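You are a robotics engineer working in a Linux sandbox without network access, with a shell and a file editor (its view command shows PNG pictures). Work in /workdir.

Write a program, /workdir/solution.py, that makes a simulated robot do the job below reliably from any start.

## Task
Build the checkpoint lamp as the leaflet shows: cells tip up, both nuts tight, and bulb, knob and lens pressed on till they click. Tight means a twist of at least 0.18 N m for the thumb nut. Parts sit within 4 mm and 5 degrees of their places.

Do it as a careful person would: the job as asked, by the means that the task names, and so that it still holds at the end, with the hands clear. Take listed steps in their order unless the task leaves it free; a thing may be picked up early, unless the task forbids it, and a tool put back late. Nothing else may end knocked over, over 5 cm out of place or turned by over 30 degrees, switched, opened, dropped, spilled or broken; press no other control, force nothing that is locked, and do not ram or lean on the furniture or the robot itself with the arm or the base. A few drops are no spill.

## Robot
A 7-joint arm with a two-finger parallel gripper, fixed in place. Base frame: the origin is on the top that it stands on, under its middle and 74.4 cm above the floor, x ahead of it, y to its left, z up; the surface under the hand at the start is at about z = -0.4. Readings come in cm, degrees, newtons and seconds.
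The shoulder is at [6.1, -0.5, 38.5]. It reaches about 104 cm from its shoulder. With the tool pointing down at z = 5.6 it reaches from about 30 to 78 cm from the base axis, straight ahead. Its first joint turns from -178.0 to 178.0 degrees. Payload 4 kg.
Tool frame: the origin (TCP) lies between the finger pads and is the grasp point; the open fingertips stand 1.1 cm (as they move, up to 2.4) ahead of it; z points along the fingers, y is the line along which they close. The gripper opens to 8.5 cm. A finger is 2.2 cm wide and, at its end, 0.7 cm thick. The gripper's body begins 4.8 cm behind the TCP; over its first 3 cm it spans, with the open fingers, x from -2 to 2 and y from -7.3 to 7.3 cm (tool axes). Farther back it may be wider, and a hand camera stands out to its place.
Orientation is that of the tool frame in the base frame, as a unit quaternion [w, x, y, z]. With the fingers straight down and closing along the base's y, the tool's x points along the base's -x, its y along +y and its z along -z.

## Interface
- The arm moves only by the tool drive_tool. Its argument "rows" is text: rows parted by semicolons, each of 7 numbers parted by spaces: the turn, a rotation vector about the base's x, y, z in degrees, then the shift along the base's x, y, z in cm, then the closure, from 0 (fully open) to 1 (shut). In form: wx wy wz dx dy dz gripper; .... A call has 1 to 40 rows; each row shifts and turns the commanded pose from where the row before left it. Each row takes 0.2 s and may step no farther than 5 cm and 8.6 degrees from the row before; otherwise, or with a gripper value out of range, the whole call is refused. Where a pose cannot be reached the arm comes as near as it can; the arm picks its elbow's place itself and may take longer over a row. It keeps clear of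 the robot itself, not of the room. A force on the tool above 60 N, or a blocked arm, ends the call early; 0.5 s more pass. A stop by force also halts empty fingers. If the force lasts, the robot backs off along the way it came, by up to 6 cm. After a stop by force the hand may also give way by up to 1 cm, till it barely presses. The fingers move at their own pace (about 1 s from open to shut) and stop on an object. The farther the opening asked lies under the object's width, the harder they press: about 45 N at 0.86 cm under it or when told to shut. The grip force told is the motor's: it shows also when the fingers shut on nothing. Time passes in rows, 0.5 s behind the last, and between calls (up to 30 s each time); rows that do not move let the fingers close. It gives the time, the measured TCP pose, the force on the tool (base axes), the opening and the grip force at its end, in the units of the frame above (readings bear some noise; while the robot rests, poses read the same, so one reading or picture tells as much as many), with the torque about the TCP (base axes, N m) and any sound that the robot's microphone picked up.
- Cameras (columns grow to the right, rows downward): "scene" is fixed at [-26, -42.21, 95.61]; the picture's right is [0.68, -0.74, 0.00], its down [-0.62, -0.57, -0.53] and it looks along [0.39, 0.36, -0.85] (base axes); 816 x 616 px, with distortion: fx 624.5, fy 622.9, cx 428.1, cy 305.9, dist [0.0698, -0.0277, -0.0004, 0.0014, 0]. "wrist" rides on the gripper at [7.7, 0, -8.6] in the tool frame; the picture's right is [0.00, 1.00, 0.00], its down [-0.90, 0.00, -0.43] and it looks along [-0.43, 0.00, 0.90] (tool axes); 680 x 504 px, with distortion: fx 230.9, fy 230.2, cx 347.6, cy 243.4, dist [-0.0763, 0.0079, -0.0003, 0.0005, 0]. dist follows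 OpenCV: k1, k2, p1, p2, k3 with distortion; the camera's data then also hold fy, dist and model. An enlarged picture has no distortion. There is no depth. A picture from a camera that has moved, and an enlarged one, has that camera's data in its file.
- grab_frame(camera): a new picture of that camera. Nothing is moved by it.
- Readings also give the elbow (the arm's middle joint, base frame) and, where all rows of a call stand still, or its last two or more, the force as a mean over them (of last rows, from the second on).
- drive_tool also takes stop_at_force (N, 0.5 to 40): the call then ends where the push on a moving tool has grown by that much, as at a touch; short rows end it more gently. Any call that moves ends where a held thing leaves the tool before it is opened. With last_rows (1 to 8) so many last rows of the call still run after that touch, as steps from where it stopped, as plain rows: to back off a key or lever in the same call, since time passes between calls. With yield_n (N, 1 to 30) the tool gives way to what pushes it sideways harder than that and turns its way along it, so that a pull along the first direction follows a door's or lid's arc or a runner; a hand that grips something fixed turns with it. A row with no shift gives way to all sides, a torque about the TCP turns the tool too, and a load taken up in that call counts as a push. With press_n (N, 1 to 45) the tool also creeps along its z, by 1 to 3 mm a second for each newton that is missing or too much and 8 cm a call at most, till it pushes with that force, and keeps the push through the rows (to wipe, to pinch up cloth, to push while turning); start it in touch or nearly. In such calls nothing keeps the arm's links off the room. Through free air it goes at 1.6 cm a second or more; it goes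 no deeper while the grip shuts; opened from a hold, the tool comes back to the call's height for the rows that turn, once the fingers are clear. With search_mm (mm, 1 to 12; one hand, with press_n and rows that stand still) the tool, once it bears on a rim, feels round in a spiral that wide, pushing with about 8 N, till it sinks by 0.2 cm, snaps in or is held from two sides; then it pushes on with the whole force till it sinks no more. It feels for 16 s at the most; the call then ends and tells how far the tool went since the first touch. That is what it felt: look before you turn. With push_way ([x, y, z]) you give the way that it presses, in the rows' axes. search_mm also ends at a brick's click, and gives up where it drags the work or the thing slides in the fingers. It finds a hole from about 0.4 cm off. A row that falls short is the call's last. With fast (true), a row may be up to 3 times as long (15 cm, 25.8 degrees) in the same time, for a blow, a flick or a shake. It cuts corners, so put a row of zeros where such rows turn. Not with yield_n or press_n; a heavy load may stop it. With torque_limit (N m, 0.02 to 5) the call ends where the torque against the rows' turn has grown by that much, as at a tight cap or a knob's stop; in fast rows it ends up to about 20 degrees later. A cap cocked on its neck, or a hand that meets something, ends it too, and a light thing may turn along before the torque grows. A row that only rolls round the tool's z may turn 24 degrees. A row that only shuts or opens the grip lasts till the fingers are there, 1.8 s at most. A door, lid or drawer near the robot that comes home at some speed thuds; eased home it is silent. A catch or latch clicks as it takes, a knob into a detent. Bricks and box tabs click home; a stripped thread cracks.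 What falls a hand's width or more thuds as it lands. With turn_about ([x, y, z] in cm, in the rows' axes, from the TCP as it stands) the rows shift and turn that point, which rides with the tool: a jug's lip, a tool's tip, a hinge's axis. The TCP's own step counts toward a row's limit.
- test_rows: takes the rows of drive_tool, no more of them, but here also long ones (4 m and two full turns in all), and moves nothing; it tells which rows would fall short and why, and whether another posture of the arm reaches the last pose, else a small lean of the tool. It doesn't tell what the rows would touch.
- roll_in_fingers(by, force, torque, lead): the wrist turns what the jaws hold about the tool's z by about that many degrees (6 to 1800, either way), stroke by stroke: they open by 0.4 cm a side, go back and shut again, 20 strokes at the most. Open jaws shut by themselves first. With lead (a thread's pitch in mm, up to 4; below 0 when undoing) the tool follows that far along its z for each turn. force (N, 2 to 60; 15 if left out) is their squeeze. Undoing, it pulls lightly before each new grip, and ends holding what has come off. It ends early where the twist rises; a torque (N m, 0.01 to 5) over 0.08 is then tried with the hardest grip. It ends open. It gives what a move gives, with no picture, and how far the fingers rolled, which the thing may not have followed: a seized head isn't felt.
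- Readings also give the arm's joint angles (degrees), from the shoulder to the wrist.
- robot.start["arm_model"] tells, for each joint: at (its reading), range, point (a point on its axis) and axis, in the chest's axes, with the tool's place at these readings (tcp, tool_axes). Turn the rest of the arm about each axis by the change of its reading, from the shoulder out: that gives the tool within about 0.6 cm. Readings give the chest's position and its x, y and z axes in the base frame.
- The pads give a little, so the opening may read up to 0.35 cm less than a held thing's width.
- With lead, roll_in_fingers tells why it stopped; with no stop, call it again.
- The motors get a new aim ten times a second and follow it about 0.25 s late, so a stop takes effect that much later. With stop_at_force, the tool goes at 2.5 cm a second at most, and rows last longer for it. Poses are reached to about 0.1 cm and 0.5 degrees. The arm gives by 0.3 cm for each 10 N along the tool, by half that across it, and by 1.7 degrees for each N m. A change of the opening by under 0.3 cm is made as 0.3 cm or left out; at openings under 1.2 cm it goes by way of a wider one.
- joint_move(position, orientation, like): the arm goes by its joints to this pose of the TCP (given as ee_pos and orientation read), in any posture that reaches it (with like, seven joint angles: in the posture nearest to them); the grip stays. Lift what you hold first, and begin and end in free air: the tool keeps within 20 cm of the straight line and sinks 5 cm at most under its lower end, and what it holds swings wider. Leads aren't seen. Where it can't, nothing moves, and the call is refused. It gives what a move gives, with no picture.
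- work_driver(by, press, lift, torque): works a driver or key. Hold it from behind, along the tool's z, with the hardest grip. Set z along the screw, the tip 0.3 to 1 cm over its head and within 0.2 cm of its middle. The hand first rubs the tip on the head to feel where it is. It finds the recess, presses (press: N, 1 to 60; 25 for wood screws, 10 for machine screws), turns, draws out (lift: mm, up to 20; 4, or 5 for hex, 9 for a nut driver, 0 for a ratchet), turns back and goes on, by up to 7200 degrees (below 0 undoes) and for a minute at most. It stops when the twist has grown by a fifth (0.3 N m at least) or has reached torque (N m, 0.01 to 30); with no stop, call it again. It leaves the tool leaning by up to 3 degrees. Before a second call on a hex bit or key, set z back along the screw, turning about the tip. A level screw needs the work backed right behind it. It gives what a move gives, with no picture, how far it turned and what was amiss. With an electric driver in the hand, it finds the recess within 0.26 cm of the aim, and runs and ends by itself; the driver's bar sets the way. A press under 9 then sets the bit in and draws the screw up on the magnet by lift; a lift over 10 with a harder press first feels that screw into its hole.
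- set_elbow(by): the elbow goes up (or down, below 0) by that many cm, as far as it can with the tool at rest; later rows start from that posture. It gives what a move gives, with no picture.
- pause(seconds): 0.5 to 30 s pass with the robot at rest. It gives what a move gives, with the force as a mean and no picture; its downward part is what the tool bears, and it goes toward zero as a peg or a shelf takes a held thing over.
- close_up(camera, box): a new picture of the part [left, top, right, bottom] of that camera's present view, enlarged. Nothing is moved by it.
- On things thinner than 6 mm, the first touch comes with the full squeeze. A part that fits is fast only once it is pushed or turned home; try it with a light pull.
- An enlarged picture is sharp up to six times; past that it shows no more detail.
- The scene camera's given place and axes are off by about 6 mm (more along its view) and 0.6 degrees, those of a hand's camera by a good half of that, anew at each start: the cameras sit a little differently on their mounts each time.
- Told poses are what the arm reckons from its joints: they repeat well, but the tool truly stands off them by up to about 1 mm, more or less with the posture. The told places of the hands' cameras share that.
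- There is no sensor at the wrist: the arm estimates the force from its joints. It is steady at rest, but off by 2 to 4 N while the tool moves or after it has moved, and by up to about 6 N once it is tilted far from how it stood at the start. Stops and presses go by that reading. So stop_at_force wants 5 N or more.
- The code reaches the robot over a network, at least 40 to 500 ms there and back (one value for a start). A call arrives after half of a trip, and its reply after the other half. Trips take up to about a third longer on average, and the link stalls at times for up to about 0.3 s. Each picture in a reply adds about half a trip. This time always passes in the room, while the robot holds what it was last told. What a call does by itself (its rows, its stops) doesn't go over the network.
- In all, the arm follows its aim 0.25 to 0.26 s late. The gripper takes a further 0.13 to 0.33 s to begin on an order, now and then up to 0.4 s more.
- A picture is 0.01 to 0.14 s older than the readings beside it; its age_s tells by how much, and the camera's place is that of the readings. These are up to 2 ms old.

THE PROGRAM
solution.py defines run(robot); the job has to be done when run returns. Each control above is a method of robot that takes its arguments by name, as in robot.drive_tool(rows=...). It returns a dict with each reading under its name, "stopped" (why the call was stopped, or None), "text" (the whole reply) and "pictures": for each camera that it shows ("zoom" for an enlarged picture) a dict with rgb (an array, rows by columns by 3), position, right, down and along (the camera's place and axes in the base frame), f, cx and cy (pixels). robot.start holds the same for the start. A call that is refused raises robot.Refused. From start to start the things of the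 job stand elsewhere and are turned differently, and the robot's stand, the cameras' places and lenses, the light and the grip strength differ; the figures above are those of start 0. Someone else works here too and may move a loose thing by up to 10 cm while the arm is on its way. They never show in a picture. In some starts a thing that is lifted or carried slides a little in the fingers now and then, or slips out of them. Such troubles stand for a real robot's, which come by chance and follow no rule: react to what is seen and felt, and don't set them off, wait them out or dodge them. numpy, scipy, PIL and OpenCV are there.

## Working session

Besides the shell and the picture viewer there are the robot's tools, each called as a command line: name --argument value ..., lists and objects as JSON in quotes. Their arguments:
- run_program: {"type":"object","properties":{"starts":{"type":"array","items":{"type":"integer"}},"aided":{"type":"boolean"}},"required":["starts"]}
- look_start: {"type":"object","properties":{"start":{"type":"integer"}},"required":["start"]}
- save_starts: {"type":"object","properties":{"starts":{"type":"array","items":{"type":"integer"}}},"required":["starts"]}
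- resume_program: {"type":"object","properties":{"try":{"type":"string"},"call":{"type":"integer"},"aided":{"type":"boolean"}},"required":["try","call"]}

Start 0 reads:
clock: 0.0
ee_pos: [50.66, -11.68, 28.55]
orientation: [0.0, 0.001, 1.0, 0.0]
contact_force: [0.0, 0.0, 0.0]
ft_torque: [0.0, 0.0, 0.0]
gripper_width: 8.53
gripper_force: 0.1
joint angles: [13.1, 31.5, 42.9, 95.2, -23.6, 62.7, -143.6]
elbow: [27.9, 4.39, 74.1]
chest position: [0.0, 0.0, 38.48]
chest axes: [[1.0, 0.0001, 0.0], [-0.0001, 1.0, 0.0], [0.0, 0.0, 1.0]]
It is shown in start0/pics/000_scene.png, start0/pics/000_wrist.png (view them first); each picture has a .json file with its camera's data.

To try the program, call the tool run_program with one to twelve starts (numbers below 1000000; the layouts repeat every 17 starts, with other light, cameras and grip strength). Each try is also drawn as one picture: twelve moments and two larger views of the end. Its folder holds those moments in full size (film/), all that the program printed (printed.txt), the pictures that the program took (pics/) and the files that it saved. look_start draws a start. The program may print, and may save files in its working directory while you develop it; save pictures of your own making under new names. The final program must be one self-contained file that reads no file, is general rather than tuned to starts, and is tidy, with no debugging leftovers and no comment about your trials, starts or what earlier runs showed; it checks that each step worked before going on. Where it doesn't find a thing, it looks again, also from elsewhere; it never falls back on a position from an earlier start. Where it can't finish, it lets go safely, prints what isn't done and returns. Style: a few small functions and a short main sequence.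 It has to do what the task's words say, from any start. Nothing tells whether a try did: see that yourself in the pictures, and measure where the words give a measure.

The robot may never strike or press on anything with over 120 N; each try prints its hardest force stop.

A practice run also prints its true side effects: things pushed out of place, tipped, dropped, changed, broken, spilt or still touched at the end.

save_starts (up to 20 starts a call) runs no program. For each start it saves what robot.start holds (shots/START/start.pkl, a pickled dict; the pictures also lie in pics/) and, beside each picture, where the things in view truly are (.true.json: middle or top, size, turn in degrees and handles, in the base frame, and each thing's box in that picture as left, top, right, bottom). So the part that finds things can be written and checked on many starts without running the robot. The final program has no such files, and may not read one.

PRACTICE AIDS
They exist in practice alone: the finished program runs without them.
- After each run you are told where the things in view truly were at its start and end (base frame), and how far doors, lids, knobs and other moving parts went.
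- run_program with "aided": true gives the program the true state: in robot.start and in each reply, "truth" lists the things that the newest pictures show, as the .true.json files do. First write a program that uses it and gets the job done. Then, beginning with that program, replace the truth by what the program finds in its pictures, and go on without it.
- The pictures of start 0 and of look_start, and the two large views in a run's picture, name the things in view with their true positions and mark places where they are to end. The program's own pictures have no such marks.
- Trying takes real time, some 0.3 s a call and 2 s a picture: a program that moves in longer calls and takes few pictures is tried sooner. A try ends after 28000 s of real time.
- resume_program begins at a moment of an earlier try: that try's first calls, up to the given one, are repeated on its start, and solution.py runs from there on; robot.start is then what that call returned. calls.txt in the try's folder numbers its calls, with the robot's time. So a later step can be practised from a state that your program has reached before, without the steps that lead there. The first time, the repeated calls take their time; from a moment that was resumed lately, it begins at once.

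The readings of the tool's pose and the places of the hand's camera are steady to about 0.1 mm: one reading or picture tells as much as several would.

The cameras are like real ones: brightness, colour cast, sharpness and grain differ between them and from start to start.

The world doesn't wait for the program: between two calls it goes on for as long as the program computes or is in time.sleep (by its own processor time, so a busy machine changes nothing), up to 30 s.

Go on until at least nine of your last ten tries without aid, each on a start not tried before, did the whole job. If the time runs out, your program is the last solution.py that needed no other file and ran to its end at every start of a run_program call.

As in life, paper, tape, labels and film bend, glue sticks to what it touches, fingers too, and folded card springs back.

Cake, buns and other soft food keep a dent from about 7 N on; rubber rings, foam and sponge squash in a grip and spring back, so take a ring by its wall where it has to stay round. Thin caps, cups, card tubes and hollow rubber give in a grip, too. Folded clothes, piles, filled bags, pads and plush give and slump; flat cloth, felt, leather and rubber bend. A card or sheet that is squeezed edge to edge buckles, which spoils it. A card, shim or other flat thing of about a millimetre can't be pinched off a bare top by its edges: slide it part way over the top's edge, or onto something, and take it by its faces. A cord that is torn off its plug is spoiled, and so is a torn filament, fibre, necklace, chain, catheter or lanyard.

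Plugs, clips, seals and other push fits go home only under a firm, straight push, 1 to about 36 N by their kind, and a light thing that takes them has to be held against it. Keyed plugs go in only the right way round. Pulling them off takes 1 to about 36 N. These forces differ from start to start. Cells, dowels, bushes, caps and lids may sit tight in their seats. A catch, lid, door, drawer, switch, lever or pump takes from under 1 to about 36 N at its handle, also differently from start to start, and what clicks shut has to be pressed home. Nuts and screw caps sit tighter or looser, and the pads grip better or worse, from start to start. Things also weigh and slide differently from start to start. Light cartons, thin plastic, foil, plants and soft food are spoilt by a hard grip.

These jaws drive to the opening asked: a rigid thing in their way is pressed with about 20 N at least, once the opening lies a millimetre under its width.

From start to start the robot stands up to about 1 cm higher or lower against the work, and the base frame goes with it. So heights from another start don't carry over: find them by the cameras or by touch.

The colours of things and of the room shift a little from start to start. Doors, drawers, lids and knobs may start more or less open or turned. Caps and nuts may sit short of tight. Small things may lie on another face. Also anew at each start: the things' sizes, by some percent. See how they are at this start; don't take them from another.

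```bash
cd /workdir; ls -laR . | head -50; cat start0/pics/*.json; nproc; python3 -c "import cv2, scipy, numpy; print(cv2.__version__, scipy.__version__, numpy.__version__)"
```

```text
.:
total 16
drwxr-xr-x  4 agent agent 4096 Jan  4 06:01 .
drwxr-xr-x 22 root  root  4096 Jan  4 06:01 ..
drwxr-xr-x  2 agent agent 4096 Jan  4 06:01 pics
drwxr-xr-x  3 agent agent 4096 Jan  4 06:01 start0

./pics:
total 8
drwxr-xr-x 2 agent agent 4096 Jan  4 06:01 .
drwxr-xr-x 4 agent agent 4096 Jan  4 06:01 ..

./start0:
total 12
drwxr-xr-x 3 agent agent 4096 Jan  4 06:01 .
drwxr-xr-x 4 agent agent 4096 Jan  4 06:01 ..
drwxr-xr-x 2 agent agent 4096 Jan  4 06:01 pics

./start0/pics:
total 1136
drwxr-xr-x 2 agent agent   4096 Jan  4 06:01 .
drwxr-xr-x 3 agent agent   4096 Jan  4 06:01 ..
-rw-r--r-- 1 agent agent    275 Jan  1  1970 000_scene.json
-rw-r--r-- 1 agent agent 654554 Jan  1  1970 000_scene.png
-rw-r--r-- 1 agent agent    270 Jan  1  1970 000_wrist.json
-rw-r--r-- 1 agent agent 488361 Jan  1  1970 000_wrist.png
{"position": [-26.0, -42.21, 95.61], "right": [0.6775, -0.7355, 0.0], "down": [-0.6227, -0.5736, -0.5322], "along": [0.3914, 0.3606, -0.8466], "f": 624.5, "cx": 428.1, "cy": 305.9, "fy": 622.9, "dist": [0.0698, -0.0277, -0.0004, 0.0014, 0], "model": "radial", "age_s": 0.123}{"position": [43.03, -11.62, 37.2], "right": [0.002, 1.0, 0.0016], "down": [0.9025, -0.0025, 0.4305], "along": [0.4305, 0.0006, -0.9026], "f": 230.9, "cx": 347.6, "cy": 243.4, "fy": 230.2, "dist": [-0.0763, 0.0079, -0.0003, 0.0005, 0], "model": "radial", "age_s": 0.138}2
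4.12.0 1.16.1 2.3.5
```

View /workdir/start0/pics/000_scene.png

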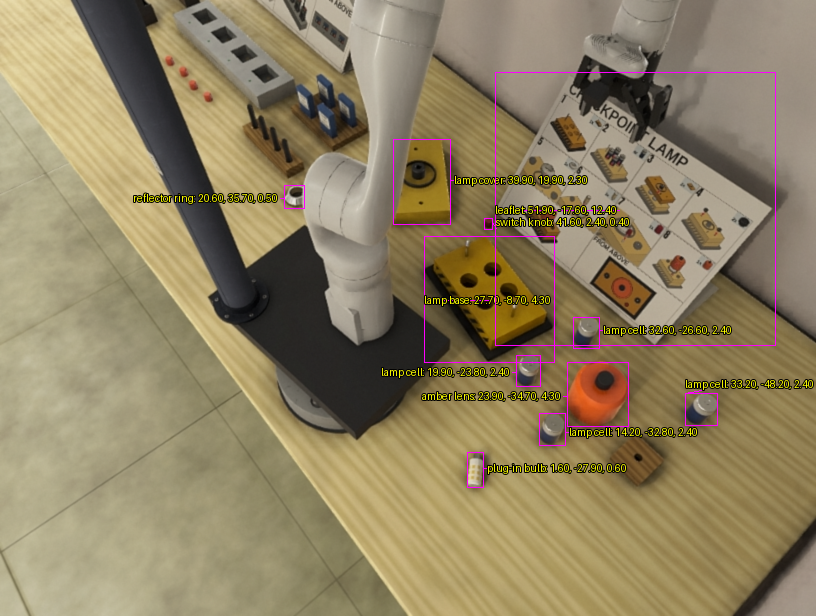

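View /workdir/start0/pics/000_wrist.png

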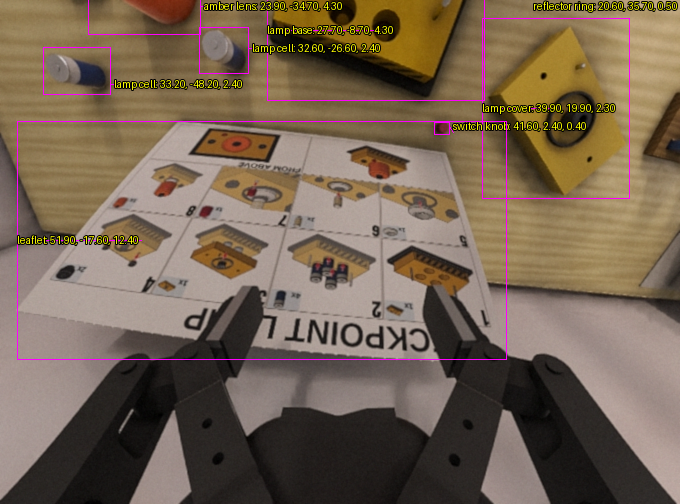

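save_starts --starts '[0,1,2,3,4,5,6,7,8,9,10,11,12,13,14,15,16]'

```text
shots/0: start.pkl, pics/000_scene.true.json, pics/000_wrist.true.json
shots/1: start.pkl, pics/000_scene.true.json, pics/000_wrist.true.json
shots/2: start.pkl, pics/000_scene.true.json, pics/000_wrist.true.json
shots/3: start.pkl, pics/000_scene.true.json, pics/000_wrist.true.json
shots/4: start.pkl, pics/000_scene.true.json, pics/000_wrist.true.json
shots/5: start.pkl, pics/000_scene.true.json, pics/000_wrist.true.json
shots/6: start.pkl, pics/000_scene.true.json, pics/000_wrist.true.json
shots/7: start.pkl, pics/000_scene.true.json, pics/000_wrist.true.json
shots/8: start.pkl, pics/000_scene.true.json, pics/000_wrist.true.json
shots/9: start.pkl, pics/000_scene.true.json, pics/000_wrist.true.json
shots/10: start.pkl, pics/000_scene.true.json, pics/000_wrist.true.json
shots/11: start.pkl, pics/000_scene.true.json, pics/000_wrist.true.json
shots/12: start.pkl, pics/000_scene.true.json, pics/000_wrist.true.json
shots/13: start.pkl, pics/000_scene.true.json, pics/000_wrist.true.json
shots/14: start.pkl, pics/000_scene.true.json, pics/000_wrist.true.json
shots/15: start.pkl, pics/000_scene.true.json, pics/000_wrist.true.json
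shots/16: start.pkl, pics/000_scene.true.json, pics/000_wrist.true.json
```

```bash
cd /workdir; cat > solution.py <<'E'
import numpy as np, cv2
def save(name, r, key):
    cv2.imwrite(name, cv2.cvtColor(r['pictures'][key]['rgb'], cv2.COLOR_RGB2BGR))
def run(robot):
    s = robot.start
    for k,v in s.items():
        if k!='pictures': print(k, v)
    for box in ([495,70,780,350],[530,90,660,220],[600,130,730,260],[650,180,780,310],[560,220,700,350],[495,140,625,270],[420,230,560,370],[380,130,470,230],[510,310,730,500],[450,440,510,500],[270,170,330,220]):
        r = robot.close_up(camera='scene', box=box)
        print(r['text'])
    for box in ([20,120,260,360],[250,120,500,360]):
        r = robot.close_up(camera='wrist', box=box)
        print(r['text'])
E
```

```text
(no output)
```

run_program --starts '[0]' --aided true

```text
start 0: the program ran to its end; ended at 2 s after 13 calls; force stops 0; side effects: none; picture: runs/002_start0/film.png
truly, at the start (base frame, cm): lamp base middle [27.7, -8.7, 4.3], turned -108.0 degrees; lamp cell middle [14.2, -32.8, 2.4], turned -26.0 degrees; lamp cell middle [33.2, -48.2, 2.4], turned -16.0 degrees; lamp cell middle [32.6, -26.6, 2.4], turned 71.0 degrees; lamp cell middle [19.9, -23.8, 2.4], turned -54.0 degrees; lamp cover middle [39.9, 19.9, 2.3], turned -133.0 degrees; reflector ring middle [20.6, 35.7, 0.5], turned 48.0 degrees; plug-in bulb middle [1.6, -27.9, 0.6], turned 34.0 degrees; amber lens middle [23.9, -34.7, 4.3], turned 117.0 degrees; switch knob middle [41.6, 2.4, 0.4], turned -164.0 degrees; leaflet middle [51.9, -17.6, 12.4], turned -97.0 degrees
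truly, at the end (base frame, cm): lamp base middle [27.7, -8.7, 4.3], turned -108.0 degrees; lamp cell middle [14.2, -32.8, 2.4], turned -26.0 degrees; lamp cell middle [33.2, -48.2, 2.4], turned -16.0 degrees; lamp cell middle [32.6, -26.6, 2.4], turned 71.0 degrees; lamp cell middle [19.9, -23.8, 2.4], turned -54.0 degrees; lamp cover middle [39.9, 19.9, 2.3], turned -133.0 degrees; reflector ring middle [20.6, 35.7, 0.5], turned 48.0 degrees; plug-in bulb middle [1.6, -27.9, 0.6], turned 34.0 degrees; amber lens middle [23.9, -34.7, 4.3], turned 117.0 degrees; switch knob middle [41.6, 2.4, 0.4], turned -164.0 degrees; leaflet middle [51.9, -17.6, 12.4], turned -97.0 degrees
 'lamp cell', 'centre': [33.2, -48.2, 2.4], 'size': [3.1, 3.1, 5.7], 'yaw': -16.0, 'tilt': 0, 'foot_top_z': [-0.4, 5.3]}, {'name': 'lamp cell', 'centre': [32.6, -26.6, 2.4], 'size': [3.1, 3.1, 5.7], 'yaw': 71.0, 'tilt': 0, 'foot_top_z': [-0.4, 5.3]}, {'name': 'lamp cell', 'centre': [19.9, -23.8, 2.4], 'size': [3.1, 3.1, 5.7], 'yaw': -54.0, 'tilt': 0, 'foot_top_z': [-0.4, 5.3]}, {'name': 'lamp cover', 'centre': [39.9, 19.9, 2.3], 'size': [19.7, 11.3, 5.4], 'yaw': -133.0, 'tilt': 0, 'foot_top_z': [-0.4, 5.1]}, {'name': 'reflector ring', 'centre': [20.6, 35.7, 0.5], 'size': [5.3, 5.3, 1.7], 'yaw': 48.0, 'tilt': 0, 'foot_top_z': [-0.4, 1.3]}, {'name': 'plug-in bulb', 'centre': [1.6, -27.9, 0.6], 'size': [2.1, 2.1, 5.1], 'yaw': 34.0, 'tilt': 90, 'foot_top_z': [-0.4, 1.7]}, {'name': 'amber lens', 'centre': [23.9, -34.7, 4.3], 'size': [8.2, 8.2, 9.4], 'yaw': 117.0, 'tilt': 0, 'foot_top_z': [-0.4, 9.0]}, {'name': 'switch knob', 'centre': [41.6, 2.4, 0.4], 'size': [1.6, 1.6, 1.6], 'yaw': -164.0, 'tilt': 0, 'foot_top_z': [-0.4, 1.2]}, {'name': 'leaflet', 'centre': [51.9, -17.6, 12.4], 'size': [40.4, 18.5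, 25.5], 'yaw': -97.0, 'tilt': 0, 'foot_top_z': [-0.4, 25.1]}]
arm_model {'at': [13.11, 31.51, 42.88, 95.18, -23.64, 62.72, -143.55], 'range': [[-175.0, 175.0], [-126.0, 126.0], [-175.0, 175.0], [2.0, 145.0], [-175.0, 175.0], [-117.0, 117.0], [-175.0, 175.0]], 'point': [[6.0, 0.0, -12.83], [6.12, -0.52, 0.0], [16.98, 1.35, 17.94], [27.94, 4.38, 35.65], [43.07, -6.12, 25.87], [50.64, -11.71, 21.01], [50.65, -11.69, 4.26]], 'axis': [[0.0, 0.0, 1.0], [-0.2269, 0.9739, 0.0], [-0.509, -0.1186, -0.8526], [0.3988, 0.8453, -0.3557], [-0.7137, 0.5296, 0.4584], [0.5962, 0.8028, 0.0007], [-0.0003, -0.0007, 1.0]], 'slides': [False, False, False, False, False, False, False], 'tcp': [50.66, -11.68, -9.94], 'tool_axes': [[-1.0, 0.0026, -0.0003], [0.0026, 1.0, 0.0007], [0.0003, 0.0007, -1.0]]}
2.20 times; it has an f, cx and cy of its own
4.74 times; it has an f, cx and cy of its own
4.74 times; it has an f, cx and cy of its own
4.75 times; it has an f, cx and cy of its own
4.72 times; it has an f, cx and cy of its own
4.72 times; it has an f, cx and cy of its own
4.37 times; it has an f, cx and cy of its own
6.16 times; it has an f, cx and cy of its own
3.24 times; it has an f, cx and cy of its own
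10.28 times; it has an f, cx and cy of its own
12.26 times; it has an f, cx and cy of its own
1.75 times; it has an f, cx and cy of its own
1.99 times; it has an f, cx and cy of its own
```

```bash
cd /workdir; ls -R runs | head -60; cat runs/002_start0/printed.txt | cut -c1-1500 | head -40; cat runs/002_start0/calls.txt; cat shots/0/pics/000_scene.true.json
```

```text
runs:
002_start0

runs/002_start0:
calls.txt
film
film.png
pics
printed.txt
solution.py

runs/002_start0/film:
00_0s.png
01_0s.png
02_0s.png
03_0s.png
04_0s.png
05_0s.png
06_2s.png
07_2s.png
08_2s.png
09_2s.png
10_2s.png
11_2s.png

runs/002_start0/pics:
000_scene.json
000_scene.png
000_wrist.json
000_wrist.png
001_zoom.json
001_zoom.png
002_zoom.json
002_zoom.png
003_zoom.json
003_zoom.png
004_zoom.json
004_zoom.png
005_zoom.json
005_zoom.png
006_zoom.json
006_zoom.png
007_zoom.json
007_zoom.png
008_zoom.json
008_zoom.png
009_zoom.json
009_zoom.png
010_zoom.json
010_zoom.png
011_zoom.json
011_zoom.png
012_zoom.json
012_zoom.png
013_zoom.json
013_zoom.png
stopped None
text clock: 0.0
ee_pos: [50.66, -11.68, 28.55]
orientation: [0.0, 0.001, 1.0, 0.0]
contact_force: [0.0, 0.0, 0.0]
ft_torque: [0.0, 0.0, 0.0]
gripper_width: 8.53
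gripper_force: 0.1
joint angles: [13.1, 31.5, 42.9, 95.2, -23.6, 62.7, -143.6]
elbow: [27.9, 4.39, 74.1]
chest position: [0.0, 0.0, 38.48]
chest axes: [[1.0, 0.0001, 0.0], [-0.0001, 1.0, 0.0], [0.0, 0.0, 1.0]]
clock 0.0
ee_pos [50.66, -11.68, 28.55]
orientation [0.0, 0.001, 1.0, 0.0]
contact_force [0.0, 0.0, 0.0]
ft_torque [0.0, 0.0, 0.0]
gripper_width 8.53
gripper_force 0.1
joint angles [13.1, 31.5, 42.9, 95.2, -23.6, 62.7, -143.6]
elbow [27.9, 4.39, 74.1]
chest position [0.0, 0.0, 38.48]
chest axes [[1.0, 0.0001, 0.0], [-0.0001, 1.0, 0.0], [0.0, 0.0, 1.0]]
truth [{'name': 'lamp base', 'centre': [27.7, -8.7, 4.3], 'size': [22.6, 14.1, 9.4], 'yaw': -108.0, 'tilt': 0, 'foot_top_z': [-0.4, 9.0]}, {'name': 'lamp cell', 'centre': [14.2, -32.8, 2.4], 'size': [3.1, 3.1, 5.7], 'yaw': -26.0, 'tilt': 0, 'foot_top_z': [-0.4, 5.3]}, {'name': 'lamp cell', 'centre': [33.2, -48.2, 2.4], 'size': [3.1, 3.1, 5.7], 'yaw': -16.0, 'tilt': 0, 'foot_top_z': [-0.4, 5.3]}, {'name': 'lamp cell', 'centre': [32.6, -26.6, 2.4], 'size': [3.1, 3.1, 5.7], 'yaw': 71.0, 'tilt': 0, 'foot_top_z': [-0.4, 5.3]}, {'name': 'lamp cell', 'centre': [19.9, -23.8, 2.4], 'size': [3.1, 3.1, 5.7], 'yaw': -54.0, 'tilt': 0, 'foot_top_z': [-0.4, 5.3]}, {'name': 'lamp cover', 'centre': [39.9, 19.9, 2.3], 'size': [19.7, 11.3, 5.4], 'yaw': -133.0, 'tilt': 0, 'foot_top_z': [-0.4, 5.1]}, {'name': 'reflector ring', 'centre': [20.6, 35.7, 0.5], 'size': [5.3, 5.3, 1.7], 'yaw': 48.0, 'tilt': 0, 'foot_top_z': [-0.4, 1.3]}, {'name': 'plug-in bulb', 'centre': [1.6, -27.9, 0.6], 'size': [2.1, 2.1, 5.1], 'yaw': 34.0, 'tilt': 90, 'foot_top_z': [-0.4, 1.7]}, {'name': 'amber lens', 'centre': [23.9, -34.7, 4.3], 'size': [8.2, 8.2, 9.4], 'yaw': 117.0, 'tilt': 0, 'foot_top_z': [-0.4, 9.0]}, {'name': 'switch knob', 'centre': [41.6, 2.4, 0.4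], 'size': [1.6, 1.6, 1.6], 'yaw': -164.0, 'tilt': 0, 'foot_top_z': [-0.4, 1.2]}, {'name': 'leaflet', 'centre': [51.9, -17.6, 12.4], 'size': [40.4, 18.5, 25.5], 'yaw': -97.0, 'tilt': 0, 'foot_top_z': [-0.4, 25.1]}]
arm_model {'at': [13.11, 31.51, 42.88, 95.18, -23.64, 62.72, -143.55], 'range': [[-175.0, 175.0], [-126.0, 126.0], [-175.0, 175.0], [2.0, 145.0], [-175.0, 175.0], [-117.0, 117.0], [-175.0, 175.0]], 'point': [[6.0, 0.0, -12.83], [6.12, -0.52, 0.0], [16.98, 1.35, 17.94], [27.94, 4.38, 35.65], [43.07, -6.12, 25.87], [50.64, -11.71, 21.01], [50.65, -11.69, 4.26]], 'axis': [[0.0, 0.0, 1.0], [-0.2269, 0.9739, 0.0], [-0.509, -0.1186, -0.8526], [0.3988, 0.8453, -0.3557], [-0.7137, 0.5296, 0.4584], [0.5962, 0.8028, 0.0007], [-0.0003, -0.0007, 1.0]], 'slides': [False, False, False, False, False, False, False], 'tcp': [50.66, -11.68, -9.94], 'tool_axes': [[-1.0, 0.0026, -0.0003], [0.0026, 1.0, 0.0007], [0.0003, 0.0007, -1.0]]}
2.20 times; it has an f, cx and cy of its own
4.74 times; it has an f, cx and cy of its own
4.74 times; it has an f, cx and cy of its own
4.75 times; it has an f, cx and cy of its own
4.72 times; it has an f, cx and cy of its own
4.72 times; it has an f, cx and cy of its own
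4.37 times; it has an f, cx and cy of its own
6.16 times; it has an f, cx and cy of its own
3.24 times; it has an f, cx and cy of its own
10.28 times; it has an f, cx and cy of its own
12.26 times; it has an f, cx and cy of its own
1.75 times; it has an f, cx and cy of its own
1.99 times; it has an f, cx and cy of its own
1 0.1 s close_up
2 0.2 s close_up
3 0.4 s close_up
4 0.5 s close_up
5 0.6 s close_up
6 0.8 s close_up
7 0.9 s close_up
8 1.0 s close_up
9 1.2 s close_up
10 1.3 s close_up
11 1.5 s close_up
12 1.6 s close_up
13 1.8 s close_up
{"time_s": 0.0, "things": [{"name": "lamp base", "centre": [27.7, -8.7, 4.3], "size": [22.6, 14.1, 9.4], "yaw": -108.0, "tilt": 0, "foot_top_z": [-0.4, 9.0], "box": [424, 236, 554, 362]}, {"name": "lamp cell", "centre": [14.2, -32.8, 2.4], "size": [3.1, 3.1, 5.7], "yaw": -26.0, "tilt": 0, "foot_top_z": [-0.4, 5.3], "box": [539, 413, 565, 445]}, {"name": "lamp cell", "centre": [33.2, -48.2, 2.4], "size": [3.1, 3.1, 5.7], "yaw": -16.0, "tilt": 0, "foot_top_z": [-0.4, 5.3], "box": [685, 393, 717, 425]}, {"name": "lamp cell", "centre": [32.6, -26.6, 2.4], "size": [3.1, 3.1, 5.7], "yaw": 71.0, "tilt": 0, "foot_top_z": [-0.4, 5.3], "box": [573, 317, 599, 348]}, {"name": "lamp cell", "centre": [19.9, -23.8, 2.4], "size": [3.1, 3.1, 5.7], "yaw": -54.0, "tilt": 0, "foot_top_z": [-0.4, 5.3], "box": [516, 355, 540, 386]}, {"name": "lamp cover", "centre": [39.9, 19.9, 2.3], "size": [19.7, 11.3, 5.4], "yaw": -133.0, "tilt": 0, "foot_top_z": [-0.4, 5.1], "box": [393, 139, 450, 224]}, {"name": "reflector ring", "centre": [20.6, 35.7, 0.5], "size": [5.3, 5.3, 1.7], "yaw": 48.0, "tilt": 0, "foot_top_z": [-0.4, 1.3], "box": [284, 185, 304, 208]}, {"name": "plug-in bulb", "centre": [1.6, -27.9, 0.6], "size": [2.1, 2.1, 5.1], "yaw": 34.0, "tilt": 90, "foot_top_z":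 [-0.4, 1.7], "box": [467, 452, 483, 487]}, {"name": "amber lens", "centre": [23.9, -34.7, 4.3], "size": [8.2, 8.2, 9.4], "yaw": 117.0, "tilt": 0, "foot_top_z": [-0.4, 9.0], "box": [567, 362, 628, 426]}, {"name": "switch knob", "centre": [41.6, 2.4, 0.4], "size": [1.6, 1.6, 1.6], "yaw": -164.0, "tilt": 0, "foot_top_z": [-0.4, 1.2], "box": [484, 218, 492, 229]}, {"name": "leaflet", "centre": [51.9, -17.6, 12.4], "size": [40.4, 18.5, 25.5], "yaw": -97.0, "tilt": 0, "foot_top_z": [-0.4, 25.1], "box": [495, 72, 775, 345]}]}
```

View /workdir/runs/002_start0/film.png

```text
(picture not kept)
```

View /workdir/runs/002_start0/pics/001_zoom.png

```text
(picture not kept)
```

```bash
cd /workdir; cat > mont.py <<'E'
import sys, cv2, numpy as np
def mont(ims, cols, w=None):
    if w is None: w = max(i.shape[1] for i in ims)
    ims=[cv2.resize(i,(w,int(i.shape[0]*w/i.shape[1])),interpolation=cv2.INTER_AREA if i.shape[1]>w else cv2.INTER_CUBIC) for i in ims]
    h=max(i.shape[0] for i in ims)
    rows=(len(ims)+cols-1)//cols
    out=np.zeros((rows*h,cols*w,3),np.uint8)
    for k,i in enumerate(ims):
        out[k//cols*h:k//cols*h+i.shape[0],k%cols*w:k%cols*w+w]=i
    return out
if __name__=='__main__':
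    out,cols,w=sys.argv[1],int(sys.argv[2]),int(sys.argv[3])
    ims=[]
    for f in sys.argv[4:]:
        i=cv2.imread(f); cv2.putText(i,f.split('/')[-1][:-4] if 'shots' not in f else f.split('/')[1],(5,25),0,0.8,(0,255,0),2); ims.append(i)
    cv2.imwrite(out,mont(ims,cols,w))
E
python3 mont.py m.png 2 700 runs/002_start0/pics/00{2,3,4,5,6,7}_zoom.png; python3 mont.py m2.png 2 700 runs/002_start0/pics/0{08,09,10,11}_zoom.png
```

```text
(no output)
```

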